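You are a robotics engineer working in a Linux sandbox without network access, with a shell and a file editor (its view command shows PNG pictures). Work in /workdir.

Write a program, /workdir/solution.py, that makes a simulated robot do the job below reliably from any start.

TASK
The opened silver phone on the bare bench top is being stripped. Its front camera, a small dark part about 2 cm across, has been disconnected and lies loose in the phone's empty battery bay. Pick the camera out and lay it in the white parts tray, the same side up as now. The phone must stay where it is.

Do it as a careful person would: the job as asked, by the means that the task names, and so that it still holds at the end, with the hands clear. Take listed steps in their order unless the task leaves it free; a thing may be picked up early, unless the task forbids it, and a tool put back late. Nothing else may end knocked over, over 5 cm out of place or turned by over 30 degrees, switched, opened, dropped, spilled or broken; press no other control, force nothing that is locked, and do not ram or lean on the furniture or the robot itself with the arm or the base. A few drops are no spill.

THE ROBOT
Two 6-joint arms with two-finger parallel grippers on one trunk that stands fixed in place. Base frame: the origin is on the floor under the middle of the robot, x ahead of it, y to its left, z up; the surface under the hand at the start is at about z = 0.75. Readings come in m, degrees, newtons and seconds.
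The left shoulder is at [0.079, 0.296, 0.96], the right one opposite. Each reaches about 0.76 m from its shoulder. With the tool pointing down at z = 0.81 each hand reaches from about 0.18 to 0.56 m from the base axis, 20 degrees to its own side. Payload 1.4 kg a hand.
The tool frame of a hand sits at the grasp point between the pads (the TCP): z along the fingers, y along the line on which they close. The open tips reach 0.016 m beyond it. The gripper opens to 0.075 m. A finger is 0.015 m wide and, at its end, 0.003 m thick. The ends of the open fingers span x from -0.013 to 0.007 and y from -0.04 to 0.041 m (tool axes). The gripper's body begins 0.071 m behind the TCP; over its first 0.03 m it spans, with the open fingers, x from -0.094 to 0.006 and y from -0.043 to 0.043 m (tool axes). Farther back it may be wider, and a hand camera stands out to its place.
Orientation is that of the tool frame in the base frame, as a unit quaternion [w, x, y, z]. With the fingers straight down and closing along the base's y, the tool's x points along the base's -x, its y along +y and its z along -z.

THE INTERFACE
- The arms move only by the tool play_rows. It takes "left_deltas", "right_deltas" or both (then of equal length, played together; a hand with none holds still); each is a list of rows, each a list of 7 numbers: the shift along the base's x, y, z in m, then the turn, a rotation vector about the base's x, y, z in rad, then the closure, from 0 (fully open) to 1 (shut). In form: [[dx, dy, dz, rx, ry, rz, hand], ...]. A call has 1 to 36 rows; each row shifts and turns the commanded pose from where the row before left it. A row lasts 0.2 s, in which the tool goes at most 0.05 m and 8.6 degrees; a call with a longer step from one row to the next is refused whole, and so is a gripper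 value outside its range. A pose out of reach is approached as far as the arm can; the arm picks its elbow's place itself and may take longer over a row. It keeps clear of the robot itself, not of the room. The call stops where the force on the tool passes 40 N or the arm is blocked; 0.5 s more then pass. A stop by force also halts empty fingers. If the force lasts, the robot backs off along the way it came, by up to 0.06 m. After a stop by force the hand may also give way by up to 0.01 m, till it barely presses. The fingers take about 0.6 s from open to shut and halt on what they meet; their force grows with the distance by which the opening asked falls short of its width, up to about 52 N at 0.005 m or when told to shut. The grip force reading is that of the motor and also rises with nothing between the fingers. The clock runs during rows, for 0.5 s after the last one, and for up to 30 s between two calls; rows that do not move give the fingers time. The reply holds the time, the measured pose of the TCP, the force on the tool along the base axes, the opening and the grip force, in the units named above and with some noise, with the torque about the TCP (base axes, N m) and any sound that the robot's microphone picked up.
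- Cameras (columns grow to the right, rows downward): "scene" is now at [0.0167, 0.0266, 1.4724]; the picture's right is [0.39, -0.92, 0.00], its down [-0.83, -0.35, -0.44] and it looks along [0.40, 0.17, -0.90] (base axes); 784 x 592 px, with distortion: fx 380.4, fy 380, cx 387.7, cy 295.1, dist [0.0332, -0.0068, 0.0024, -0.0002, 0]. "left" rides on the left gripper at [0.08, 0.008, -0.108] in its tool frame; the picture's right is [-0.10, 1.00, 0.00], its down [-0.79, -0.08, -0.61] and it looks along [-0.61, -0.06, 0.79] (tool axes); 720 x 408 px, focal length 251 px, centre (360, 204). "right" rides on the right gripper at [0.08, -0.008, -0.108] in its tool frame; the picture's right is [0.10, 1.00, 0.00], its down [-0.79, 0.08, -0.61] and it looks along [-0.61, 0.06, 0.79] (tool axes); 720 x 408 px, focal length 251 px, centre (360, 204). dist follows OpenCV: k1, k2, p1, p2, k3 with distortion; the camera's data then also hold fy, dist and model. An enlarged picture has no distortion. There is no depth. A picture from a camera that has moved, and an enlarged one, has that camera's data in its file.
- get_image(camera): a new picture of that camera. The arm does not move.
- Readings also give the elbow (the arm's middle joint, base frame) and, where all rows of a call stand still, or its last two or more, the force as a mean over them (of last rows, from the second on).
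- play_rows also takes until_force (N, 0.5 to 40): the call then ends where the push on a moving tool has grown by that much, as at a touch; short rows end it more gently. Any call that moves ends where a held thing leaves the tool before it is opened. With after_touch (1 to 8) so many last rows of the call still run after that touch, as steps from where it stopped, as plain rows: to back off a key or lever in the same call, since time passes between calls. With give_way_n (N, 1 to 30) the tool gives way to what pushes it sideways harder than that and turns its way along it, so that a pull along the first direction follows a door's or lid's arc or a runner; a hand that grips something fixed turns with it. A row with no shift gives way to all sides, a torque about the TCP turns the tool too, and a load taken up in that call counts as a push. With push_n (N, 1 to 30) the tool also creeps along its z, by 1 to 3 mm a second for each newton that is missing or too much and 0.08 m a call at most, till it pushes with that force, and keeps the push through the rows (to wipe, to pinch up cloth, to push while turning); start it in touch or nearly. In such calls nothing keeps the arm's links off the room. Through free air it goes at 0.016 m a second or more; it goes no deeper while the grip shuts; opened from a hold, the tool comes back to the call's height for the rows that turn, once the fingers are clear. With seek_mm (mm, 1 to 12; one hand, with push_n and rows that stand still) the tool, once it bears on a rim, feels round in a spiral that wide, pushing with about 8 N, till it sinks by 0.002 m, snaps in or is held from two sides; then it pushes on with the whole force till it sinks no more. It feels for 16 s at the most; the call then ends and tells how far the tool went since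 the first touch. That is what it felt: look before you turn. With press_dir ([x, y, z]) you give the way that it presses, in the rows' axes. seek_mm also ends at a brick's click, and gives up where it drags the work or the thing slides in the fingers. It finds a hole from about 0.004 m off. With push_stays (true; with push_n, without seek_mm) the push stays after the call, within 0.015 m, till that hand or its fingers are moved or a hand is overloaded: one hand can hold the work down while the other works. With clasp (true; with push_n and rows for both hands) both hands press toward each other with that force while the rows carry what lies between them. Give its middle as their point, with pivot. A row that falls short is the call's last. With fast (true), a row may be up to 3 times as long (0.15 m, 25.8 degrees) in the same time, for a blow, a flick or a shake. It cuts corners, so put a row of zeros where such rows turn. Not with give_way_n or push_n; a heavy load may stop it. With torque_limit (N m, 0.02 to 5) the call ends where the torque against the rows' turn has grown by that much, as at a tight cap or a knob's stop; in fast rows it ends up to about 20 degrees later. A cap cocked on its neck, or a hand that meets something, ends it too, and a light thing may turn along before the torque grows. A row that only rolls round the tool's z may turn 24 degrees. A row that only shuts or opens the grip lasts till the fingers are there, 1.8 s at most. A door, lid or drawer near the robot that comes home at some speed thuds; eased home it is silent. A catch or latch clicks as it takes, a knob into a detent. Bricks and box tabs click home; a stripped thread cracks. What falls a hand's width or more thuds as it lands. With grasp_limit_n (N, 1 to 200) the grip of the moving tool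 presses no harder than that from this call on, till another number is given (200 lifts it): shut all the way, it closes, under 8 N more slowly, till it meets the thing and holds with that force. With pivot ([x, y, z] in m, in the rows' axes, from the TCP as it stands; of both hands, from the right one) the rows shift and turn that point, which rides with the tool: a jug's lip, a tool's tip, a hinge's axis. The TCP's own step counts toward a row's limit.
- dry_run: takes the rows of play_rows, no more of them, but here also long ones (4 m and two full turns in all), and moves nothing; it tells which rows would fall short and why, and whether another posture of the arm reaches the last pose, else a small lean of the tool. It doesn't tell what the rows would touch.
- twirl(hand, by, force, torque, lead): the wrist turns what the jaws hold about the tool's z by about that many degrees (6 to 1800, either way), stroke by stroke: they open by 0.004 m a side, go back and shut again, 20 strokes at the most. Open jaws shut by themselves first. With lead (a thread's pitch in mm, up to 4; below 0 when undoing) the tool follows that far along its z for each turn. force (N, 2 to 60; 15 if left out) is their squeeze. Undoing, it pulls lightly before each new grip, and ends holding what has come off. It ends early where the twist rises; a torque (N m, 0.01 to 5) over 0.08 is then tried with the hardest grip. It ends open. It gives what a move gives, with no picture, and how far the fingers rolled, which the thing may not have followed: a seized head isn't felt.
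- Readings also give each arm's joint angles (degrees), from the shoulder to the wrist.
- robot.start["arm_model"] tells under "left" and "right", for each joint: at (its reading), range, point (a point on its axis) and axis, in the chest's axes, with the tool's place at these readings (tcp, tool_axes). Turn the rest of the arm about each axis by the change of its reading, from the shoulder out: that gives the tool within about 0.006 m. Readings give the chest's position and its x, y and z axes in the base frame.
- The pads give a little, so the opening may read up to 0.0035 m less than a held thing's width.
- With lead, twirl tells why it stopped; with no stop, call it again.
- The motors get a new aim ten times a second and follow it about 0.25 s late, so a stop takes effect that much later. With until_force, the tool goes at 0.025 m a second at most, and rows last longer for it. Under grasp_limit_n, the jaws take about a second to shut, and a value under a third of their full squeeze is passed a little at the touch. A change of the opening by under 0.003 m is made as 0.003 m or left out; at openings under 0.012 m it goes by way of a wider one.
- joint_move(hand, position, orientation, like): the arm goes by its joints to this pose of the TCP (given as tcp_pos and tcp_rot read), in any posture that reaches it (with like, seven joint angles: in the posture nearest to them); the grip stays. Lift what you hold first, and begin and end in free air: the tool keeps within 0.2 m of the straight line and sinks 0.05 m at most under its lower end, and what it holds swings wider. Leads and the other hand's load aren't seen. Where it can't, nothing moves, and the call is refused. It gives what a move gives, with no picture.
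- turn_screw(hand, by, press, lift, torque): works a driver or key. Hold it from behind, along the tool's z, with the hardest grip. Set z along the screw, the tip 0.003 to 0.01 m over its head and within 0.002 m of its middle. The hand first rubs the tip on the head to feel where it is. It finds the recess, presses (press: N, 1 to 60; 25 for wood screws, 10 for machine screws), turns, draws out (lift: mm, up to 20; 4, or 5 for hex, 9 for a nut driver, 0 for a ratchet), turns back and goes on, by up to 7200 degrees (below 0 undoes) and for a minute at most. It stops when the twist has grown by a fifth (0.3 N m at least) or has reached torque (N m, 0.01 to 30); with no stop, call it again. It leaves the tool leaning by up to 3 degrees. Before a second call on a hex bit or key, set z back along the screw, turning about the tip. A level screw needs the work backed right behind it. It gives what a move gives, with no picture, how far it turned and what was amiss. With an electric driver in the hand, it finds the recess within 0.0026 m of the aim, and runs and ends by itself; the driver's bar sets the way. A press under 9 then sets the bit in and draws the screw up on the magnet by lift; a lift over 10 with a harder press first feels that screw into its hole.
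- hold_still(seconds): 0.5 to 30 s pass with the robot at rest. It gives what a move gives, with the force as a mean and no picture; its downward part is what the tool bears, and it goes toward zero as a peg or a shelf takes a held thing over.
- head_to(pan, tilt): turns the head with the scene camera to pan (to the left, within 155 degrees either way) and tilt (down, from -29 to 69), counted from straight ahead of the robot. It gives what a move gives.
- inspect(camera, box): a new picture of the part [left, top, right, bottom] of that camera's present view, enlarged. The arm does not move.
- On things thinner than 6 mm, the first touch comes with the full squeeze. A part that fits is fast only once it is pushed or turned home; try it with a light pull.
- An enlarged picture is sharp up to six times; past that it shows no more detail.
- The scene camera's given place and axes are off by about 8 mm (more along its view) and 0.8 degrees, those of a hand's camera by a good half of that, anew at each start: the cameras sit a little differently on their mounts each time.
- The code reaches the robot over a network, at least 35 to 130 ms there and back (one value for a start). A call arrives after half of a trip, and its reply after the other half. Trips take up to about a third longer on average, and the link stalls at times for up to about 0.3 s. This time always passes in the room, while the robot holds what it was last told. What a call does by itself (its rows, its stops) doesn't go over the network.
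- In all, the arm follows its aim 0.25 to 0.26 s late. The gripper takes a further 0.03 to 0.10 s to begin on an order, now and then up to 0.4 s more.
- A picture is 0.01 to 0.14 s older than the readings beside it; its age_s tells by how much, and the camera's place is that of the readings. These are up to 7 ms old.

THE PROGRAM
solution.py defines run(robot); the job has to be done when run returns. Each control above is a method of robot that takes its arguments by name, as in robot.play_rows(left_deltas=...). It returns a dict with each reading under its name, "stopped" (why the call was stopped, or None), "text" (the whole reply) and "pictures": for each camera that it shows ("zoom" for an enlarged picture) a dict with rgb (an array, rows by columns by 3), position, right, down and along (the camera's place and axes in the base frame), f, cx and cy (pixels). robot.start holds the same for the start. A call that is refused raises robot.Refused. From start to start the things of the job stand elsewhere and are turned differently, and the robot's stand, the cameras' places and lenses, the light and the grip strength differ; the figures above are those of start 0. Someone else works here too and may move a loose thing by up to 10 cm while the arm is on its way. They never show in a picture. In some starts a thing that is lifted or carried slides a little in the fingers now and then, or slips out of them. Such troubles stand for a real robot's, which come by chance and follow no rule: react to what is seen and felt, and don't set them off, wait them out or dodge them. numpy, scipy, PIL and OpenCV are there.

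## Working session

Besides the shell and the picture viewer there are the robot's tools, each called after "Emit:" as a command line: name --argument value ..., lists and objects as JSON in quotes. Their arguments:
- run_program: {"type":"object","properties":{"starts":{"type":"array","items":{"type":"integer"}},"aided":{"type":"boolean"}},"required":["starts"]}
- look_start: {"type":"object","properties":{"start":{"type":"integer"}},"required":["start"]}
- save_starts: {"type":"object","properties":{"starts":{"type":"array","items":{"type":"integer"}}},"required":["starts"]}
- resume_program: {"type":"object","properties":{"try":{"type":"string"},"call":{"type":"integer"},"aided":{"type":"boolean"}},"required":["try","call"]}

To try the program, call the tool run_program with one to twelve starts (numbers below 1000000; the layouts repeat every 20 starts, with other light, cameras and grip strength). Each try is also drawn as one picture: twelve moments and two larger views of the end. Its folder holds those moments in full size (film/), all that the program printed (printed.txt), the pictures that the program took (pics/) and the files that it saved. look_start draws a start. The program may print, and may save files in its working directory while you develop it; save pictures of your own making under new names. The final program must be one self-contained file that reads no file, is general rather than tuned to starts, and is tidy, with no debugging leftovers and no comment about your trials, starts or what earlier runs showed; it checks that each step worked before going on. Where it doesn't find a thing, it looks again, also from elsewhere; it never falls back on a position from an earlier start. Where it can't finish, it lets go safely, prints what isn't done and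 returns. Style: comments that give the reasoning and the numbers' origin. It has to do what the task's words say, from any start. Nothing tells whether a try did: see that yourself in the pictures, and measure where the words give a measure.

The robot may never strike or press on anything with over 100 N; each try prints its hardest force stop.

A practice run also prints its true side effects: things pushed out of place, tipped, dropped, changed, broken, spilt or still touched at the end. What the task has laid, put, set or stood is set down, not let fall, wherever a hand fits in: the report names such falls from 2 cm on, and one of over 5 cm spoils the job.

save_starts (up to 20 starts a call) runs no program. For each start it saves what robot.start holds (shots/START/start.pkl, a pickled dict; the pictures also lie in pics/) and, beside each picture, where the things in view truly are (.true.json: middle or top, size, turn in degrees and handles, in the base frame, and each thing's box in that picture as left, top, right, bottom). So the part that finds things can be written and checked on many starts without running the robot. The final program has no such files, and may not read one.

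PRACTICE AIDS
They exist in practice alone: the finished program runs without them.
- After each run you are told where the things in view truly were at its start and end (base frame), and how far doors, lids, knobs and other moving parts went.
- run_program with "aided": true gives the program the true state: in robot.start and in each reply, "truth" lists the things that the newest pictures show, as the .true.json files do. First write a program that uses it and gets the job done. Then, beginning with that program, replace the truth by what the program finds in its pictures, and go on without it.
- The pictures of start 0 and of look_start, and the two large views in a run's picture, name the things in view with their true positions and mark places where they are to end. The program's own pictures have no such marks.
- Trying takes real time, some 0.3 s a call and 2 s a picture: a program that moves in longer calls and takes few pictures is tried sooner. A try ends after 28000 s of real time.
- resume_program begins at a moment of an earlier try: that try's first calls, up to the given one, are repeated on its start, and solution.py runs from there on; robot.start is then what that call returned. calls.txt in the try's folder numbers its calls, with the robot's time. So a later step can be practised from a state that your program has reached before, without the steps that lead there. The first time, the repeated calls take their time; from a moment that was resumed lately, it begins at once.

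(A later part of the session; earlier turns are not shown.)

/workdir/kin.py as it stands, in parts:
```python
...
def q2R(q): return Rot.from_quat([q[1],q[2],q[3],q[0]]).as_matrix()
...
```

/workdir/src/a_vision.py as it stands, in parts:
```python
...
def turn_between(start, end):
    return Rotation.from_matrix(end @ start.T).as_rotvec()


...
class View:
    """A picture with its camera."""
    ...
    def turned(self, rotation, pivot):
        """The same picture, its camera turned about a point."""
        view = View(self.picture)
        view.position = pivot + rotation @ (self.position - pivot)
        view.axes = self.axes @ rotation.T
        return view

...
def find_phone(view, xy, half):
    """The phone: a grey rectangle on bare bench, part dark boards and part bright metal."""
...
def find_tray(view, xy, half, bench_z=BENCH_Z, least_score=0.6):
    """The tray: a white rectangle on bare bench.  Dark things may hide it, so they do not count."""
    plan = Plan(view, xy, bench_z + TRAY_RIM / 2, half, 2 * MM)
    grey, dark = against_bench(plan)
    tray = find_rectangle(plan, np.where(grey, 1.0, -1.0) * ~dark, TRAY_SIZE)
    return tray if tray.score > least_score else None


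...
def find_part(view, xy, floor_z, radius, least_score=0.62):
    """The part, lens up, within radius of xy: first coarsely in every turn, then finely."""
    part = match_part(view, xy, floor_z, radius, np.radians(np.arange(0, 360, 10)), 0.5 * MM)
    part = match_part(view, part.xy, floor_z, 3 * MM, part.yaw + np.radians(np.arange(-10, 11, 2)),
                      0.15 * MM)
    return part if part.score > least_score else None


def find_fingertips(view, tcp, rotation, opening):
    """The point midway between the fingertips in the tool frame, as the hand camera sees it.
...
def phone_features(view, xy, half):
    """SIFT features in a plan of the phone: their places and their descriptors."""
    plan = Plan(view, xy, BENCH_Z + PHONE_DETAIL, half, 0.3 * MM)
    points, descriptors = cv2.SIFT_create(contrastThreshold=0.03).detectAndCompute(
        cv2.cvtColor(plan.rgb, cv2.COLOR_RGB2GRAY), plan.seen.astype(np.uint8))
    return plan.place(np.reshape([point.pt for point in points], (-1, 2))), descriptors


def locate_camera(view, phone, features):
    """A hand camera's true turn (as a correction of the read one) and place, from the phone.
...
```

```bash
cd /workdir; ls; ls runs; cat src/a_vision.py
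```

```text
arm0.py
kin.py
lib.py
mont.py
pics
reg.py
runs
shots
solution.py
src
start0
summ.py
tv.py
002_start0
003_start1
004_start0
005_start0
005_start2
005_start5
006_start20
006_start21
006_start22
006_start23
006_start24
006_start25
006_start26
006_start27
006_start28
006_start29
006_start34
006_start37
"""Lift the loose front camera out of the opened phone and lay it in the white parts tray.

The head camera finds phone, tray and part to about 2 cm.  The arm's readings are off by up to
1 cm and 6 degrees, and the part's cube is only 9 mm wide, so the last approach is steered by
the hand camera, which shows the part and the fingertips together; the height comes from a light
touch.  The job is a loop of look, pick, carry and set down.  It ends when a look with both hands
drawn back shows the part lens up in the tray, so a lost part or a moved tray is one more round.

Lengths are in m and angles in rad unless a name or comment says otherwise.
"""
from collections import namedtuple

import cv2
import numpy as np
from scipy.spatial.transform import Rotation

MM = 0.001
UP = np.array([0.0, 0.0, 1.0])

# The things, measured in enlarged pictures.  Heights count from the bench top.
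BENCH_Z = 0.75                      # given; a touch finds the exact height
PHONE_SIZE = (0.138, 0.067)
PHONE_FLOOR = 1 * MM                # floor of the battery bay
PHONE_DETAIL = 2.8 * MM             # mean height of the chips and screws that pictures are matched by
TRAY_SIZE = (0.140, 0.110)
TRAY_FLOOR = 3 * MM
TRAY_RIM = 14 * MM

# The part in mm, lens up.  Origin under the lens, x away from the connector, y to the left.
FLEX = [(3.0, 5.8), (4.5, 4.8), (5.0, 0.0), (4.8, -3.2), (1.6, -5.0), (0.0, -6.6), (-0.5, -9.9),
        (-3.0, -11.3), (-7.9, -11.3), (-10.1, -9.9), (-9.0, -6.9), (-9.4, -4.8), (-10.9, -4.5),
        (-11.8, -1.8), (-11.8, 3.2), (-10.0, 5.8), (-4.8, 5.0)]
CUBE_SIZE = (8.4, 9.4)
CUBE_HEIGHT = 4.0
LENS_RADIUS = 2.6
CONNECTOR_AT = (-8.3, 0.4)
CONNECTOR_SIZE = (4.0, 8.6)
BOSS_AT = (-3.0, -7.9)

TIP_THICKNESS = 2.2 * MM            # of a fingertip's last millimetre

Found = namedtuple("Found", "xy yaw score")


# ---------------------------------------------------------------- geometry

def turn(vector):
    return Rotation.from_rotvec(vector).as_matrix()


def turn_between(start, end):
    return Rotation.from_matrix(end @ start.T).as_rotvec()


def flat_turn(yaw):
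    return turn(yaw * UP)[:2, :2]


def rectangle(size, middle=(0.0, 0.0)):
    return np.array([(1, 1), (1, -1), (-1, -1), (-1, 1)]) * np.array(size) / 2 + middle


def circle(radius, middle=(0.0, 0.0)):
    angles = np.linspace(0, 2 * np.pi, 24, endpoint=False)
    return radius * np.column_stack([np.cos(angles), np.sin(angles)]) + middle


def margin_inside(xy, box, size):
    """How far a point lies inside a found rectangle; negative outside."""
    local = flat_turn(box.yaw).T @ (xy - box.xy)
    return float(np.min(np.array(size) / 2 - np.abs(local)))


# ---------------------------------------------------------------- pictures

class View:
    """A picture with its camera."""

    def __init__(self, picture):
        self.picture = picture
        self.rgb = np.ascontiguousarray(picture["rgb"])
        self.position = np.array(picture["position"], float)
        self.axes = np.array([picture[name] for name in ("right", "down", "along")], float)
        self.focal = np.array([picture["f"], picture.get("fy") or picture["f"]])
        self.middle = np.array([picture["cx"], picture["cy"]])
        self.dist = picture.get("dist")

    def turned(self, rotation, pivot):
        """The same picture, its camera turned about a point."""
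        view = View(self.picture)
        view.position = pivot + rotation @ (self.position - pivot)
        view.axes = self.axes @ rotation.T
        return view

    def project(self, points):
        local = (points - self.position) @ self.axes.T
        depth = np.maximum(local[..., 2], 1e-3)
        x, y = local[..., 0] / depth, local[..., 1] / depth
        if self.dist is not None:
            k1, k2, p1, p2, k3 = self.dist
            r2 = np.minimum(x * x + y * y, 3.0)     # the polynomial only holds within the picture
            gain = 1 + r2 * (k1 + r2 * (k2 + r2 * k3))
            x, y = (x * gain + 2 * p1 * x * y + p2 * (r2 + 2 * x * x),
                    y * gain + p1 * (r2 + 2 * y * y) + 2 * p2 * x * y)
        return np.stack([x, y], -1) * self.focal + self.middle

    def rays(self, pixels):
        """Lines of sight; for pictures without distortion."""
        return self.axes[2] + (pixels - self.middle) / self.focal @ self.axes[:2]

    def slope(self, xy, z):
        """Parallax in a plan of height z: how far a point at xy seems shifted per unit it is higher."""
        return (xy - self.position[:2]) / (self.position[2] - z)


class Plan:
    """A view redrawn as a map of a level plane: columns follow x, rows follow y."""

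    def __init__(self, view, xy, z, half, step):
        counts = np.ceil(np.broadcast_to(half, 2) / step).astype(int)
        self.corner, self.step = xy - counts * step, step
        grid = np.stack(np.meshgrid(*(np.arange(2 * n + 1) for n in counts)), -1)
        places = self.place(grid)
        pixels = view.project(np.dstack([places, np.full(places.shape[:2], z)])) - 0.5
        self.seen = np.all((pixels >= 0) & (pixels <= np.array(view.rgb.shape[1::-1]) - 1), -1)
        # Where the picture is finer than the map, blur it first, so that it does not alias.
        scale = view.focal[0] * step / np.linalg.norm(np.append(xy, z) - view.position)
        source = cv2.GaussianBlur(view.rgb, (0, 0), max(0.35 * scale, 0.3))
        self.rgb = cv2.remap(source, pixels.astype(np.float32), None, cv2.INTER_LINEAR,
                             borderMode=cv2.BORDER_REPLICATE)

    def place(self, pixels):
        return self.corner + np.asarray(pixels) * self.step


def paint(canvas, outline, step, value):
    """Fill an outline that is given about the canvas's middle."""
    pixels = outline / step + canvas.shape[0] // 2
    cv2.fillPoly(canvas, [np.round(pixels * 16).astype(np.int32)], value, cv2.LINE_AA, 4)


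def best_fit(plan, scores_at, yaws):
    """The place and turn with the highest score; scores_at(yaw) gives a map of the plan's size."""
    best = Found(None, 0.0, -np.inf)
    for yaw in yaws:
        _, score, _, pixel = cv2.minMaxLoc(scores_at(yaw))
        if score > best.score:
            best = Found(plan.place(pixel), yaw, score)
    return best


def against_bench(plan):
    """Masks of what is less yellow than the beige bench, and of what is much darker.

    Both are ratios to the plan's median, which is bench, so exposure and colour cast drop out.
    The log of blue over red is higher by 0.12 on the tray and by 0.2 on the phone.
    """
    logs = np.log(cv2.GaussianBlur(plan.rgb.astype(np.float32), (0, 0), 1.0) + 5)
    blueness, brightness = logs[..., 2] - logs[..., 0], logs.mean(-1)
    dark = brightness < np.percentile(brightness[plan.seen], 70) - 0.65
    bench_blueness = np.percentile(blueness[plan.seen & ~dark], 30)
    return blueness > bench_blueness + 0.065, dark


def find_rectangle(plan, evidence, size):
    """The rectangle with most evidence (-1 to 1) inside it and least in a 15 mm band around it."""
    evidence = np.where(plan.seen, evidence, 0).astype(np.float32)
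    outer_size = np.array(size) + 0.03
    width = int(np.hypot(*outer_size) / plan.step) | 1

    def scores_at(yaw):
        inner, outer = np.zeros((2, width, width), np.uint8)
        paint(inner, rectangle(size) @ flat_turn(yaw).T, plan.step, 255)
        paint(outer, rectangle(outer_size) @ flat_turn(yaw).T, plan.step, 255)
        band = cv2.subtract(outer, inner)
        kernel = (inner / inner.sum() - band / band.sum()) / 2
        return cv2.filter2D(evidence, -1, kernel.astype(np.float32), borderType=cv2.BORDER_CONSTANT)

    return best_fit(plan, scores_at, np.radians(np.arange(-90, 90, 3)))


def find_phone(view, xy, half):
    """The phone: a grey rectangle on bare bench, part dark boards and part bright metal."""
    plan = Plan(view, xy, BENCH_Z + PHONE_DETAIL, half, 2 * MM)
    grey, dark = against_bench(plan)
    dark_share = cv2.blur(dark.astype(np.float32), (25, 25))
    mixed = (dark_share > 0.03) & (dark_share < 0.8)
    phone = find_rectangle(plan, np.where(grey, mixed * 1.0, -1.0), PHONE_SIZE)
    return phone if phone.score > 0.6 else None


def find_tray(view, xy, half, bench_z=BENCH_Z, least_score=0.6):
    """The tray: a white rectangle on bare bench.  Dark things may hide it, so they do not count."""
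    plan = Plan(view, xy, bench_z + TRAY_RIM / 2, half, 2 * MM)
    grey, dark = against_bench(plan)
    tray = find_rectangle(plan, np.where(grey, 1.0, -1.0) * ~dark, TRAY_SIZE)
    return tray if tray.score > least_score else None


def draw_part(yaw, slope, step):
    """How the part looks in a plan of the floor it lies on: its shades, and the mask that counts."""
    shades = np.full((int(0.036 / step) | 1,) * 2, 200, np.uint8)
    mask = np.zeros_like(shades)

    def layer(outline, height, shade):
        outline = (np.array(outline) @ flat_turn(yaw).T + height * slope) * MM
        paint(shades, outline, step, shade)
        paint(mask, outline, step, 255)

    layer(FLEX, 0.3, 0)
    layer(rectangle(CONNECTOR_SIZE, CONNECTOR_AT), 1.3, 180)
    layer(rectangle(np.array(CONNECTOR_SIZE) - 1.5, CONNECTOR_AT), 1.3, 0)
    layer(circle(1.1, BOSS_AT), 0.8, 160)
    for height in np.linspace(0.4, CUBE_HEIGHT, 6):
        layer(rectangle(CUBE_SIZE), height, 130)
    layer(rectangle(CUBE_SIZE), CUBE_HEIGHT, 210)
    layer(circle(LENS_RADIUS), CUBE_HEIGHT + 0.2, 0)
    rim = cv2.getStructuringElement(cv2.MORPH_ELLIPSE, (int(3 * MM / step) | 1,) * 2)
    return shades.astype(np.float32), (cv2.dilate(mask, rim) > 127).astype(np.float32)


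def match_part(view, xy, floor_z, radius, yaws, step):
    """Best normalised correlation with the drawn part.  Logs of the shades tame metal's glints."""
    border = int(0.036 / step) // 2
    plan = Plan(view, xy, floor_z, radius + border * step, step)
    shades = np.log(plan.rgb.mean(-1, dtype=np.float32) + 15)
    shades -= shades.mean()
    slope = view.slope(xy, floor_z)

    def scores_at(yaw):
        drawn, mask = draw_part(yaw, slope, step)
        drawn = mask * (drawn - np.average(drawn, weights=mask))
        mask /= mask.sum()
        spread = cv2.filter2D(shades ** 2, -1, mask) - cv2.filter2D(shades, -1, mask) ** 2
        # The floor under the spread keeps faint stains on a blank surface from scoring.
        scores = cv2.filter2D(shades, -1, drawn) / np.sqrt(
            np.maximum(spread, 0.05) * np.count_nonzero(mask) * np.sum(drawn ** 2))
        return np.pad((scores * plan.seen)[border:-border, border:-border], border)

    return best_fit(plan, scores_at, yaws)


def find_part(view, xy, floor_z, radius, least_score=0.62):
    """The part, lens up, within radius of xy: first coarsely in every turn, then finely."""
    part = match_part(view, xy, floor_z, radius, np.radians(np.arange(0, 360, 10)), 0.5 * MM)
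    part = match_part(view, part.xy, floor_z, 3 * MM, part.yaw + np.radians(np.arange(-10, 11, 2)),
                      0.15 * MM)
    return part if part.score > least_score else None


def find_fingertips(view, tcp, rotation, opening):
    """The point midway between the fingertips in the tool frame, as the hand camera sees it.

    The camera sits some mm off its stated place; measuring tips and part from the same wrong
    place cancels that.  The fingers must stand before a light ground.  Their tips give the
    direction, and the known opening gives the distance.
    """
    grey = cv2.GaussianBlur(cv2.cvtColor(view.rgb, cv2.COLOR_RGB2GRAY), (0, 0), 1.0)
    level = (np.percentile(grey, 5) + np.percentile(grey, 60)) / 2
    eye = (view.position - tcp) @ rotation
    rows, columns = np.nonzero(grey < level)
    rays = view.rays(np.column_stack([columns, rows]) + 0.5) @ rotation
    # Angle in the tool's xz plane (it grows toward the tips), and sideways offset per distance.
    angle = np.arctan2(rays[:, 0], rays[:, 2])
    offset = rays[:, 1] / np.hypot(rays[:, 0], rays[:, 2])
    stated = np.array([3, 0, 16]) * MM - eye
    distance, stated_angle = np.hypot(stated[0], stated[2]), np.arctan2(stated[0], stated[2])
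    tips = []
    for side in (-1, 1):
        near = ((np.abs(offset * distance - stated[1] - side * opening / 2) < 0.014)
                & (np.abs(angle - stated_angle) * distance < 0.016))
        if near.sum() < 100:
            return None
        end = np.sort(angle[near])[-3]
        last = near & (angle > end - 1 * MM / distance)
        if np.ptp(offset[last]) * distance > 2 * TIP_THICKNESS:     # something else that is dark
            return None
        tips.append((end, offset[last].mean()))
    (end_a, offset_a), (end_b, offset_b) = tips
    measured = (opening + TIP_THICKNESS) / (offset_b - offset_a)
    if abs(end_a - end_b) * distance > 2 * MM or abs(measured - distance) > 0.015:
        return None
    end = (end_a + end_b) / 2
    return eye + measured * np.array([np.sin(end), (offset_a + offset_b) / 2, np.cos(end)])


def phone_features(view, xy, half):
    """SIFT features in a plan of the phone: their places and their descriptors."""
    plan = Plan(view, xy, BENCH_Z + PHONE_DETAIL, half, 0.3 * MM)
    points, descriptors = cv2.SIFT_create(contrastThreshold=0.03).detectAndCompute(
        cv2.cvtColor(plan.rgb, cv2.COLOR_RGB2GRAY), plan.seen.astype(np.uint8))
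    return plan.place(np.reshape([point.pt for point in points], (-1, 2))), descriptors


def locate_camera(view, phone, features):
    """A hand camera's true turn (as a correction of the read one) and place, from the phone.

    features are the phone's as the head camera saw them; the result is in that camera's frame.
    """
    known, known_descriptors = features
    places, descriptors = phone_features(view, phone.xy, 0.11)
    if min(len(places), len(known)) < 20:
        return None
    pairs = np.array([(best.queryIdx, best.trainIdx) for best, second
                      in cv2.BFMatcher().knnMatch(known_descriptors, descriptors, k=2)
                      if best.distance < 0.8 * second.distance])
    if len(pairs) < 20:
        return None
    known, places = known[pairs[:, 0]], places[pairs[:, 1]]
    _, agree = cv2.findHomography(known, places, cv2.RANSAC, 1.2 * MM)
    if agree is None or agree.sum() < 20:
        return None
    known, places = (np.insert(points[agree.ravel() > 0], 2, BENCH_Z + PHONE_DETAIL, axis=1)
                     for points in (known, places))
    _, vector, shift = cv2.solvePnP(
        known, (view.project(places) - view.middle) / view.focal, np.eye(3), None,
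        cv2.Rodrigues(view.axes)[0], -view.axes @ view.position[:, None], True)
    axes = turn(vector.ravel())
    if np.linalg.norm(turn_between(view.axes, axes)) > np.radians(12):      # twice the stated error
        return None
    return axes.T @ view.axes, -axes.T @ shift.ravel()
```

```bash
cd /workdir; cat kin.py arm0.py tv.py lib.py mont.py; cat solution.py
```

```text
import numpy as np
from scipy.spatial.transform import Rotation as Rot
def q2R(q): return Rot.from_quat([q[1],q[2],q[3],q[0]]).as_matrix()
def turn(v): return Rot.from_rotvec(v).as_matrix()
def rotvec(R): return Rot.from_matrix(R).as_rotvec()
class Chain:
    def __init__(self,start,hand):
        m=start['arm_model'][hand]
        used=[i for i,a in enumerate(m['axis']) if np.any(a)]
        self.used=used
        A=np.array(start['chest axes']).T; o=np.array(start['chest position'])
        self.q0=np.radians(m['at'])[used]; self.limits=np.radians(m['range'])[used]
        self.points=np.array(m['point'])[used]@A.T+o
        ax=np.array(m['axis'])[used]@A.T; self.axes=ax/np.linalg.norm(ax,axis=1)[:,None]
        self.p0=A@m['tcp']+o; self.R0=Rot.from_matrix(A@np.array(m['tool_axes']).T).as_matrix()
    def fk(self,q):
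        R=np.eye(3); t=np.zeros(3); ax=[];pt=[]
        for a,p,T in zip(self.axes,self.points,turn(self.axes*(q-self.q0)[:,None])):
            ax.append(R@a); pt.append(R@p+t)
            t=t+R@(p-T@p); R=R@T
        p=R@self.p0+t
        return p,R@self.R0,np.vstack([np.cross(ax,p-np.array(pt)).T,np.array(ax).T])
    def ik(self,p,R,q):
        q=np.array(q,float)
        for _ in range(40):
            a,B,J=self.fk(q)
            e=np.r_[p-a,rotvec(R@B.T)]
            if np.abs(e).max()<1e-5: return q
            d=np.linalg.solve(J.T@J+1e-6*np.eye(6),J.T@e)
            q=np.clip(q+d*min(1,0.4/np.abs(d).max()),*self.limits.T)
        return None
DOWN=np.diag([-1.,1,-1])
def tool(yaw,tilt): return turn([0,0,np.radians(yaw)])@turn([0,-np.radians(tilt),0])@DOWN
LAG=np.radians([0.22,0.8,0.47,0.33,0.38,0.3])
class Arm:
    def __init__(self,robot,hand):
        self.robot,self.hand=robot,hand
        self.chain=Chain(robot.start,hand); self.q=self.chain.q0
        self.read(robot.start)
        self.cmd=(self.p,self.R); self.lead=np.zeros(6); self.way=np.zeros(6); self.closure=0.
    def read(self,r):
        h=self.hand
        self.p=np.array(r[h+'_tcp_pos']); self.R=q2R(r[h+'_tcp_rot']); self.opening=r[h+'_opening']; self.reply=r
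        q=self.chain.ik(self.p,self.R,self.q)
        self.q=q if q is not None else np.radians(r[h+'_joint angles'])[self.chain.used]
    def move(self,p,R,step=0.02,free=True,**k):
        d=p-self.p; rv=rotvec(R@self.R.T)
        n=int(max(np.linalg.norm(d)/step,np.linalg.norm(rv)/0.08))+1
        q=ref=self.q; rows=[]
        for i in range(1,n+1):
            q=self.chain.ik(self.p+d*i/n,turn(rv*i/n)@self.R,q)
            moves=np.abs(q-ref)>np.radians(0.12)
            way=np.where(moves,np.sign(q-ref),self.way); ref=np.where(moves,q,ref)
            self.lead=self.lead+(way-self.way)*LAG*0.8; self.way=way
            qc=q+self.lead
            c=self.chain.fk(qc)[:2]
            rows.append([*(c[0]-self.cmd[0]),*rotvec(c[1]@self.cmd[1].T),self.closure]); self.cmd=c
        for i in range(0,len(rows),36):
            self.read(self.robot.play_rows(**{self.hand+'_deltas':np.array(rows[i:i+36]).tolist()},**k))
        if free: self.lead=qc-self.q
        print(self.hand,'goal',np.round(p*1e3,1),'err',np.round((self.p-p)*1e3,1),np.round(np.degrees(rotvec(self.R@R.T)),1),'lead',np.round(np.degrees(qc-self.q),2),'F',self.reply[self.hand+'_wrist_force'],self.reply['stopped'])
    def grip(self,c,**k):
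        self.closure=c
        self.read(self.robot.play_rows(**{self.hand+'_deltas':[[0]*6+[c]]},**k))
def project(p,X):
    d=np.asarray(X)-p['position']; z=d@p['along']; x=d@p['right']/z; y=d@p['down']/z
    if p.get('dist') is not None:
        k1,k2,p1,p2,k3=p['dist']; r2=x*x+y*y; s=1+k1*r2+k2*r2*r2+k3*r2**3
        x,y=x*s+2*p1*x*y+p2*(r2+2*x*x), y*s+p1*(r2+2*y*y)+2*p2*x*y
    return np.stack([p['cx']+p['f']*x,p['cy']+p.get('fy',p['f'])*y],-1)
import sys,pickle,time,numpy as np
sys.path.insert(0,'src')
from a_vision import *
from kin import q2R
np.set_printoptions(precision=1,suppress=True,linewidth=220)
for s in (20,21,22,23,24,25,26,27,28,29,34,37):
    L=pickle.load(open(f'runs/006_start{s}/log.pkl','rb'))
    T={t['name']:t for t in L['scene'][1]['truth'][::-1]}
    t0=time.time()
    v=View(L['scene'][0]); c=np.array([0.45,0.]); half=np.array([0.25,0.42])
    ph=find_phone(v,c,half); tr=find_tray(v,c,half)
    z=View(L['phone'][0]); pa=find_part(z,ph.xy,0.751,0.075,0)
    e=lambda f,n:((f.xy-T[n]['centre'][:2])*1e3)
    print(s,'ph',e(ph,'opened phone'),'%.0f %.2f'%(np.degrees(ph.yaw),ph.score),'tr',e(tr,'parts tray'),'%.0f %.2f'%((np.degrees(tr.yaw)-T['parts tray']['yaw'])%180,tr.score),'part',(pa.xy-ph.xy)*1e3,'%.0f %.2f'%(np.degrees(pa.yaw),pa.score),end=' ')
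    tips=[]
    for k in('tips_open','tips_near'):
        p,r=L[k]; t=find_fingertips(View(p),np.array(r['left_tcp_pos']),q2R(r['left_tcp_rot']),r['left_opening']); print(None if t is None else t*1e3,end=' '); tips.append(t)
    F=phone_features(z,ph.xy,0.08)
    print()
    for k in ('hover','low','lowzoom'):
        p,r=L[k]; h=View(p); o=locate_camera(h,ph,F)
        if o is None: print('   ',k,None,end=''); continue
        E,pos=o; tip=np.array(r['left_tcp_pos'])+q2R(r['left_tcp_rot'])@tips[1]
        h2=h.turned(E,tip); off=h2.position-pos
        q=find_part(h2,pa.xy+off[:2],0.751+off[2],0.02,0)
        print('   ',np.degrees(turn_between(np.eye(3),E)),off*1e3,(q.xy-off[:2]-pa.xy)*1e3,'%.0f %.2f'%(np.degrees(q.yaw),q.score),end='')
    print('  t%.1f'%(time.time()-t0))
import numpy as np, cv2, pickle, json
from scipy.spatial.transform import Rotation as Rot
def loadpic(base):
    j=json.load(open(base+'.json')); p={k:(np.array(v) if isinstance(v,list) else v) for k,v in j.items()}
    p['rgb']=cv2.imread(base+'.png')[:,:,::-1].copy(); return p
def project(p,X):
    d=np.asarray(X)-p['position']; z=d@p['along']; x=d@p['right']/z; y=d@p['down']/z
    if p.get('dist') is not None:
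        k1,k2,p1,p2,k3=p['dist']; r2=x*x+y*y; s=1+k1*r2+k2*r2*r2+k3*r2**3
        x,y=x*s+2*p1*x*y+p2*(r2+2*x*x), y*s+p1*(r2+2*y*y)+2*p2*x*y
    return np.stack([p['cx']+p['f']*x,p['cy']+p.get('fy',p['f'])*y],-1)
def rect(p,c,z,hx,hy,res):
    xs=c[0]+hx-np.arange(int(2*hx/res))*res; ys=c[1]+hy-np.arange(int(2*hy/res))*res
    X=np.stack(np.broadcast_arrays(xs[:,None],ys[None,:],z),-1)
    uv=project(p,X).astype(np.float32)-0.5
    return cv2.remap(p['rgb'],uv[...,0],uv[...,1],cv2.INTER_CUBIC)
def save(f,im): cv2.imwrite(f,im[:,:,::-1] if im.ndim==3 else im)
import sys
from PIL import Image, ImageDraw
out=sys.argv[1]; cols=int(sys.argv[2]); fs=sys.argv[3:]
ims=[Image.open(f).convert('RGB') for f in fs]
w=max(i.width for i in ims); h=max(i.height for i in ims)
rows=(len(ims)+cols-1)//cols
W=Image.new('RGB',(w*cols,h*rows))
d=ImageDraw.Draw(W)
for k,i in enumerate(ims):
    W.paste(i,((k%cols)*w,(k//cols)*h)); d.text(((k%cols)*w+3,(k//cols)*h+3),fs[k][-40:],fill=(255,255,0))
W.save(out)
import pickle
import numpy as np
from scipy.spatial.transform import Rotation as Rot
def q2R(q): return Rot.from_quat([q[1],q[2],q[3],q[0]]).as_matrix()
def turn(v): return Rot.from_rotvec(v).as_matrix()
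def rotvec(R): return Rot.from_matrix(R).as_rotvec()
class Chain:
    def __init__(self,start,hand):
        m=start['arm_model'][hand]
        used=[i for i,a in enumerate(m['axis']) if np.any(a)]
        self.used=used
        A=np.array(start['chest axes']).T; o=np.array(start['chest position'])
        self.q0=np.radians(m['at'])[used]; self.limits=np.radians(m['range'])[used]
        self.points=np.array(m['point'])[used]@A.T+o
        ax=np.array(m['axis'])[used]@A.T; self.axes=ax/np.linalg.norm(ax,axis=1)[:,None]
        self.p0=A@m['tcp']+o; self.R0=Rot.from_matrix(A@np.array(m['tool_axes']).T).as_matrix()
    def fk(self,q):
        R=np.eye(3); t=np.zeros(3); ax=[];pt=[]
        for a,p,T in zip(self.axes,self.points,turn(self.axes*(q-self.q0)[:,None])):
            ax.append(R@a); pt.append(R@p+t)
            t=t+R@(p-T@p); R=R@T
        p=R@self.p0+t
        return p,R@self.R0,np.vstack([np.cross(ax,p-np.array(pt)).T,np.array(ax).T])
    def ik(self,p,R,q):
        q=np.array(q,float)
        for _ in range(40):
            a,B,J=self.fk(q)
            e=np.r_[p-a,rotvec(R@B.T)]
            if np.abs(e).max()<1e-5: return q
            d=np.linalg.solve(J.T@J+1e-6*np.eye(6),J.T@e)
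            q=np.clip(q+d*min(1,0.4/np.abs(d).max()),*self.limits.T)
        return None
DOWN=np.diag([-1.,1,-1])
def tool(yaw,tilt): return turn([0,0,np.radians(yaw)])@turn([0,-np.radians(tilt),0])@DOWN
LAG=np.radians([0.22,0.8,0.47,0.33,0.38,0.3])
class Arm:
    def __init__(self,robot,hand):
        self.robot,self.hand=robot,hand
        self.chain=Chain(robot.start,hand); self.q=self.chain.q0
        self.read(robot.start)
        self.cmd=(self.p,self.R); self.lead=np.zeros(6); self.way=np.zeros(6); self.closure=0.
    def read(self,r):
        h=self.hand
        self.p=np.array(r[h+'_tcp_pos']); self.R=q2R(r[h+'_tcp_rot']); self.opening=r[h+'_opening']; self.reply=r
        q=self.chain.ik(self.p,self.R,self.q)
        self.q=q if q is not None else np.radians(r[h+'_joint angles'])[self.chain.used]
    def move(self,p,R,step=0.02,free=True,**k):
        d=p-self.p; rv=rotvec(R@self.R.T)
        n=int(max(np.linalg.norm(d)/step,np.linalg.norm(rv)/0.08))+1
        q=ref=self.q; rows=[]
        for i in range(1,n+1):
            q=self.chain.ik(self.p+d*i/n,turn(rv*i/n)@self.R,q)
            moves=np.abs(q-ref)>np.radians(0.12)
            way=np.where(moves,np.sign(q-ref),self.way); ref=np.where(moves,q,ref)
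            self.lead=self.lead+(way-self.way)*LAG*0.8; self.way=way
            qc=q+self.lead
            c=self.chain.fk(qc)[:2]
            rows.append([*(c[0]-self.cmd[0]),*rotvec(c[1]@self.cmd[1].T),self.closure]); self.cmd=c
        for i in range(0,len(rows),36):
            self.read(self.robot.play_rows(**{self.hand+'_deltas':np.array(rows[i:i+36]).tolist()},**k))
        if free: self.lead=qc-self.q
        print(self.hand,'goal',np.round(p*1e3,1),'err',np.round((self.p-p)*1e3,1),np.round(np.degrees(rotvec(self.R@R.T)),1),'lead',np.round(np.degrees(qc-self.q),2),'F',self.reply[self.hand+'_wrist_force'],self.reply['stopped'])
    def grip(self,c,**k):
        self.closure=c
        self.read(self.robot.play_rows(**{self.hand+'_deltas':[[0]*6+[c]]},**k))
def project(p,X):
    d=np.asarray(X)-p['position']; z=d@p['along']; x=d@p['right']/z; y=d@p['down']/z
    if p.get('dist') is not None:
        k1,k2,p1,p2,k3=p['dist']; r2=x*x+y*y; s=1+k1*r2+k2*r2*r2+k3*r2**3
        x,y=x*s+2*p1*x*y+p2*(r2+2*x*x), y*s+p1*(r2+2*y*y)+2*p2*x*y
    return np.stack([p['cx']+p['f']*x,p['cy']+p.get('fy',p['f'])*y],-1)
def run(robot):
    s=robot.start; log={}
    T={t['name']:t for t in s['truth'][::-1]}
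    c=np.array(T['front camera']['centre']); tray=np.array(T['parts tray']['centre'])
    L,Rr=Arm(robot,'left'),Arm(robot,'right')
    def snap(name,cam,X=None,half=None):
        if X is None: r=robot.get_image(camera=cam); p=r['pictures'][cam]
        else:
            u,v=X
            r=robot.inspect(camera=cam,box=[int(u-half*1.3),int(v-half),int(u+half*1.3),int(v+half)]); p=r['pictures']['zoom']
        log[name]=(p,{k:v for k,v in r.items() if k not in('pictures','text')}); return p
    for a,sg in ((L,1),(Rr,-1)):
        a.move(np.array([0.24,a.p[1],max(a.p[2],0.93)]),DOWN,0.035)
        a.move(np.array([0.24,sg*0.29,0.93]),DOWN,0.035)
    robot.head_to(pan=0,tilt=58)
    p=snap('scene','scene')
    snap('phone','scene',project(p,c),49)
    R=tool(0,12); tip=lambda X:X-0.016*R[:,2]
    L.move(tip(c+[-0.04,0.09,0.06]),R,0.035)
    snap('tips_open','left',(360,190),60)
    L.grip(0.72)
    snap('tips_near','left',(360,190),60)
    cube=c+[0.004,0.004,-0.002]
    L.move(tip(cube+[0,0,0.045]),R)
    snap('hover','left',(360,150),90)
    for i in range(2): L.move(tip(cube+[0,0,0.015]),R)
    snap('low','left',(360,150),90)
    snap('lowzoom','left',(360,170),36)
    for d in ([0.002,0,0],[0,0.002,0],[-0.002,0,0],[0,-0.002,0],[0,0,0.002],[0,0,0]):
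        for i in range(2): L.move(tip(cube+[0,0,0.015]+d),R)
    L.move(tip(cube+[0,0,0.035]),R)
    v=tray[:2]-[0.06,0.3]; yaw=np.degrees(np.arctan2(v[1],v[0])); rr=np.linalg.norm(v)
    R=tool(yaw,12 if rr<0.52 else 25); X=np.r_[np.array([0.06,0.3])+v/rr*min(rr,0.56),0.79]
    L.move(tip(X),R)
    snap('tray','left'); snap('scene2','scene')
    pickle.dump(log,open('log.pkl','wb'))
```

```bash
cd /workdir; cat > tv.py <<'EOF'
import sys,pickle,time,numpy as np
sys.path.insert(0,'src')
from a_vision import *
from kin import q2R
np.set_printoptions(precision=1,suppress=True,linewidth=220)
S=pickle.load(open('shots/0/start.pkl','rb'))
v0=View(S['pictures']['left']); R0=q2R(S['left_tcp_rot']); p0=np.array(S['left_tcp_pos'])
eye=(v0.position-p0)@R0; ax=v0.axes@R0
print(eye*1e3,ax)
def toolpose(p):
    v=View(p)
    # zoom pictures may have turned axes
    R=v.axes.T@ax
    return v.position-R@eye,R
L=pickle.load(open(f'runs/006_start20/log.pkl','rb'))
for k in L: print(k,{a:b for a,b in L[k][0].items() if a!='rgb'},L[k][0]['rgb'].shape, list(L[k][1].keys()))
EOF
python3 tv.py
```

```text
[  80.3    7.1 -108.6] [[-0.1  1.   0. ]
 [-0.8 -0.1 -0.6]
 [-0.6 -0.1  0.8]]
scene {'position': array([0. , 0. , 1.5]), 'right': array([ 0., -1.,  0.]), 'down': array([-0.8, -0. , -0.5]), 'along': array([ 0.5,  0. , -0.8]), 'f': 354.8, 'cx': 387.7, 'cy': 295.1, 'fy': 354.4, 'dist': array([ 0., -0.,  0., -0.,  0.]), 'model': 'radial', 'age_s': 0.023} (592, 784, 3) ['stopped', 'taken', 'truth']
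phone {'position': array([0. , 0. , 1.5]), 'right': array([ 0., -1.,  0.]), 'down': array([-0.8, -0. , -0.5]), 'along': array([ 0.5,  0. , -0.8]), 'f': 2139.2, 'cx': 762.2, 'cy': 278.5, 'age_s': 0.04} (591, 784, 3) ['stopped', '6.03 times; it has an f, cx and cy of its own', 'truth']
tips_open {'position': array([0.3, 0.2, 0.9]), 'right': array([0.1, 1. , 0. ]), 'down': array([ 0.6, -0.1,  0.8]), 'along': array([ 0.8, -0.1, -0.6]), 'f': 854.3, 'cx': 360.0, 'cy': 251.6, 'age_s': 0.025} (408, 720, 3) ['stopped', '3.40 times; it has an f, cx and cy of its own', 'truth']
tips_near {'position': array([0.3, 0.2, 0.9]), 'right': array([0.1, 1. , 0. ]), 'down': array([ 0.6, -0.1,  0.8]), 'along': array([ 0.8, -0.1, -0.6]), 'f': 854.3, 'cx': 360.0, 'cy': 251.6, 'age_s': 0.028} (408, 720, 3) ['stopped', '3.40 times; it has an f, cx and cy of its own', 'truth']
hover {'position': array([0.4, 0.2, 0.9]), 'right': array([0.1, 1. , 0. ]), 'down': array([ 0.6, -0.1,  0.8]), 'along': array([ 0.8, -0.1, -0.6]), 'f': 569.5, 'cx': 360.0, 'cy': 326.4, 'age_s': 0.042} (408, 720, 3) ['stopped', '2.27 times; it has an f, cx and cy of its own', 'truth']
low {'position': array([0.4, 0.2, 0.9]), 'right': array([0.1, 1. , 0. ]), 'down': array([ 0.6, -0.1,  0.8]), 'along': array([ 0.8, -0.1, -0.7]), 'f': 569.5, 'cx': 360.0, 'cy': 326.4, 'age_s': 0.04} (408, 720, 3) ['stopped', '2.27 times; it has an f, cx and cy of its own', 'truth']
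lowzoom {'position': array([0.4, 0.2, 0.9]), 'right': array([0.1, 1. , 0. ]), 'down': array([ 0.6, -0.1,  0.8]), 'along': array([ 0.8, -0.1, -0.7]), 'f': 1423.8, 'cx': 362.8, 'cy': 396.7, 'age_s': 0.023} (408, 720, 3) ['stopped', '5.67 times; it has an f, cx and cy of its own', 'truth']
tray {'position': array([0.4, 0. , 0.9]), 'right': array([0.8, 0.7, 0. ]), 'down': array([ 0.4, -0.5,  0.8]), 'along': array([ 0.5, -0.6, -0.6]), 'f': 251.3, 'cx': 360.0, 'cy': 204.0, 'age_s': 0.037} (408, 720, 3) ['stopped', 'taken', 'truth']
scene2 {'position': array([0. , 0. , 1.5]), 'right': array([ 0., -1.,  0.]), 'down': array([-0.8, -0. , -0.5]), 'along': array([ 0.5,  0. , -0.8]), 'f': 354.8, 'cx': 387.7, 'cy': 295.1, 'fy': 354.4, 'dist': array([ 0., -0.,  0., -0.,  0.]), 'model': 'radial', 'age_s': 0.017} (592, 784, 3) ['stopped', 'taken', 'truth']
```

```bash
cd /workdir; cat > tv.py <<'EOF'
import sys,pickle,time,numpy as np
sys.path.insert(0,'src')
from a_vision import *
from kin import q2R
np.set_printoptions(precision=1,suppress=True,linewidth=220)
eye=np.array([0.0803,0.0075,-0.1083]); ax=np.array([[-0.10, 1.00, 0.00],[-0.79, -0.08, -0.61],[-0.61, -0.06, 0.79]]); ax=Rotation.from_matrix(ax).as_matrix()
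def toolpose(p):
    v=View(p); R=v.axes.T@ax
    return v.position-R@eye,R
for s in (20,21,22,23,24,25,26,27,28,29,34,37):
    L=pickle.load(open(f'runs/006_start{s}/log.pkl','rb'))
    T={t['name']:t for t in L['scene'][1]['truth'][::-1]}
    t0=time.time()
    v=View(L['scene'][0]); c=np.array([0.45,0.]); half=np.array([0.25,0.42])
    ph=find_phone(v,c,half); tr=find_tray(v,c,half)
    z=View(L['phone'][0]); pa=find_part(z,ph.xy,0.751,0.075,0)
    e=lambda f,n:((f.xy-T[n]['centre'][:2])*1e3)
    print(s,'ph',e(ph,'opened phone'),'%.0f %.2f'%(np.degrees(ph.yaw),ph.score),'tr',e(tr,'parts tray'),'%.0f %.2f'%((np.degrees(tr.yaw)-T['parts tray']['yaw'])%180,tr.score),'part',(pa.xy-ph.xy)*1e3,'%.0f %.2f'%(np.degrees(pa.yaw),pa.score),end=' ')
    tips=[]
    for k,o in(('tips_open',0.0752),('tips_near',0.0208)):
        p,r=L[k]; t=find_fingertips(View(p),*toolpose(p),o); print(None if t is None else t*1e3,end=' '); tips.append(t)
    F=phone_features(z,ph.xy,0.08)
    print()
    for k in ('hover','low','lowzoom'):
        p,r=L[k]; h=View(p); o=locate_camera(h,ph,F)
        if o is None or tips[1] is None: print('   ',k,None,end=''); continue
        E,pos=o; a,B=toolpose(p); tip=a+B@tips[1]
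        h2=h.turned(E,tip); off=h2.position-pos
        q=find_part(h2,pa.xy+off[:2],0.751+off[2],0.02,0)
        print('   ',np.degrees(turn_between(np.eye(3),E)),off*1e3,(q.xy-off[:2]-pa.xy)*1e3,'%.0f %.2f'%(np.degrees(q.yaw),q.score),end='')
    print('  t%.1f'%(time.time()-t0))
EOF
python3 tv.py
```

```text
20 ph [ 6. -2.] 0 0.81 tr [ 4. -2.] 90 0.92 part [-3.2 12. ] 0 0.84 None [10.7  4.5 17.5] 
    [ 1.8 -1.2  1.2] [-3.3  6.2 -5.1] [0. 0.] 0 0.83    [ 1.7 -1.3  1. ] [-2.7  7.  -4.5] [0.  0.2] 0 0.82    [ 2.6 -1.5  1.5] [-3.   7.4 -4.2] [-0.2 -0.1] 0 0.83  t3.5
21 ph [6. 6.] 0 0.84 tr [5. 4.] 90 0.94 part [-4.6 13.1] 0 0.80 None [13.9 -0.8  6.4] 
    [ 1.6 -0.2 -1.2] [ -4.4 -11.4   1.4] [-0.2  0. ] 0 0.83    [ 1.8 -0.3 -1.2] [ -5.2 -12.6   1.6] [-0.2  0.2] 0 0.80    [5.1 1.7 0.9] [ -3.3 -11.2  -2.3] [0.  0.3] 2 0.72  t3.5
22 ph [-2. 14.] 0 0.79 tr [-5. 12.] 89 0.92 part [-3.3 11.8] 0 0.83 None [9.5 2.8 6.6] 
    [-1.2 -0.5  2.5] [  6.7 -10.7   1. ] [0. 0.] 0 0.84    [-0.9 -0.5  2.3] [ 7.8 -9.8  1.4] [0. 0.] 0 0.81    [-0.2 -0.2  2.8] [ 7.8 -9.5  1.4] [-0.2  0. ] 0 0.80  t3.6
23 ph [ 4. -4.] 0 0.79 tr [ 7. -3.] 89 0.94 part [-2.6 12. ] 0 0.81 None [12.6 -3.6 11.6] 
    [-3.8 -4.2  5.4] [-4.   4.3 -2.1] [0. 0.] 0 0.85    [-3.3 -4.3  5.5] [-4.4  4.6 -2. ] [-0.1 -0.1] 0 0.82    [-3.1 -4.4  5.6] [-5.   4.8 -1.5] [-0.1 -0.1] 0 0.83  t3.6
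24 ph [18.  4.] 0 0.77 tr [16. -1.] 92 0.85 part [-3.2 13.6] 0 0.75 None [ 7.2  0.7 14.3] 
    [2.  2.6 0.3] [ -9.7 -14.6  -2. ] [-0.2  0.2] 0 0.81    [2.2 3.  0. ] [ -9.7 -14.3  -1.1] [-0.3  0.4] 0 0.72    [2.8 5.1 1.2] [ -9.3 -13.8  -2.7] [-0.2  0.2] 2 0.71  t3.6
25 ph [18. -6.] 0 0.77 tr [18. -7.] 92 0.85 part [-1.5 14.3] 0 0.77 None [11.6 -0.8 11.7] 
    [2.9 1.9 1.9] [-19.8  -7.5   1.3] [0.  0.2] 0 0.83    [2.5 1.9 1.5] [-19.6  -5.4   0.4] [-0.3  0.1] 0 0.73    [3.8 2.3 2.6] [-19.1  -4.9   1.3] [-0.2 -0.1] 2 0.71  t3.5
26 ph [6. 4.] 0 0.83 tr [5. 0.] 90 0.93 part [-3.7 11.5] 0 0.82 None [8.1 5.8 7.1] 
    [ 2.8  1.6 -1.8] [-1.6 -7.   4.3] [0. 0.] 0 0.83    [ 3.1  1.8 -2. ] [-1.  -6.7  4. ] [-0.2  0.2] 0 0.74    [ 3.3  2.9 -1.6] [-1.2 -6.5  3.9] [-0.2  0. ] 0 0.76  t3.7
27 ph [-4. -8.] 0 0.83 tr [-2. -6.] 90 0.95 part [-3.4 11.7] 0 0.83 None None 
    hover None    low None    lowzoom None  t2.3
28 ph [  0. -12.] 0 0.83 tr [ -2. -15.] 90 0.92 part [-2.6 12. ] 0 0.82 None [10.9  4.9  5.7] 
    [ 1.5  2.2 -4.5] [1.6 9.  4.5] [0. 0.] 0 0.84    [ 1.5  2.4 -4.8] [2.1 9.9 3.9] [-0.2  0.2] 0 0.78    [ 3.9  2.1 -3.8] [ 1.6 11.3  3.7] [ 0.2 -0.1] 0 0.78  t3.4
29 ph [18. -2.] 0 0.83 tr [18.  0.] 91 0.97 part [-4.5 12.3] 0 0.85 None None 
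    hover None    low None    lowzoom None  t2.3
34 ph [  4. -20.] 0 0.81 tr [  4. -20.] 89 0.93 part [-3.7 12.7] 0 0.82 None [10.7  1.1  8.5] 
    [ 3.   0.5 -0.7] [-3.8 15.2  5. ] [-0.2 -0. ] 0 0.85    [ 3.2  0.6 -0.7] [-4.3 14.7  5.9] [-0.3  0.1] 0 0.80    [ 4.6  0.5 -0.2] [-4.1 15.   5.3] [-0.2  0.1] 0 0.78  t3.6
37 ph [-4. -2.] 0 0.81 tr [-1. -6.] 90 0.91 part [-3.9 13.6] 2 0.84 None [ 7.4 -0.9 14.4] 
    [1.8 1.7 2.1] [ 12.1 -11.3  -2.7] [-0.2  0. ] 2 0.83    [1.9 2.  1.8] [12.9 -9.8 -3.2] [-0.2  0. ] 0 0.74    [1.8 4.3 2.3] [12.9 -9.6 -4.2] [-0.2 -0.1] 2 0.74  t3.7
```

```bash
cd /workdir; cat > t1.py <<'EOF'
import pickle,numpy as np,cv2
ims=[]
for s in (20,21,27,29,24,28):
    L=pickle.load(open(f'runs/006_start{s}/log.pkl','rb'))
    ims.append(L['tips_near'][0]['rgb'][:,120:600])
W=np.vstack([np.hstack(ims[:3]),np.hstack(ims[3:])])
cv2.imwrite('pics/t1.png',W[:,:,::-1])
EOF
python3 t1.py; grep -i opening runs/006_start20/calls.txt | head; head -30 runs/006_start20/calls.txt | cut -c1-250
```

```text
1 1.6 s play_rows
2 2.3 s play_rows
3 3.1 s play_rows
4 5.0 s play_rows
5 6.2 s head_to
6 6.3 s get_image
7 6.3 s inspect
8 8.3 s play_rows
9 8.3 s inspect
10 9.3 s play_rows
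11 9.3 s inspect
12 10.9 s play_rows
13 10.9 s inspect
14 11.9 s play_rows
15 12.7 s play_rows
16 12.7 s inspect
17 12.8 s inspect
18 13.7 s play_rows
19 14.5 s play_rows
20 15.3 s play_rows
21 16.1 s play_rows
22 16.8 s play_rows
23 17.6 s play_rows
24 18.3 s play_rows
25 19.1 s play_rows
26 19.9 s play_rows
27 20.7 s play_rows
28 21.4 s play_rows
29 22.2 s play_rows
30 22.9 s play_rows
```

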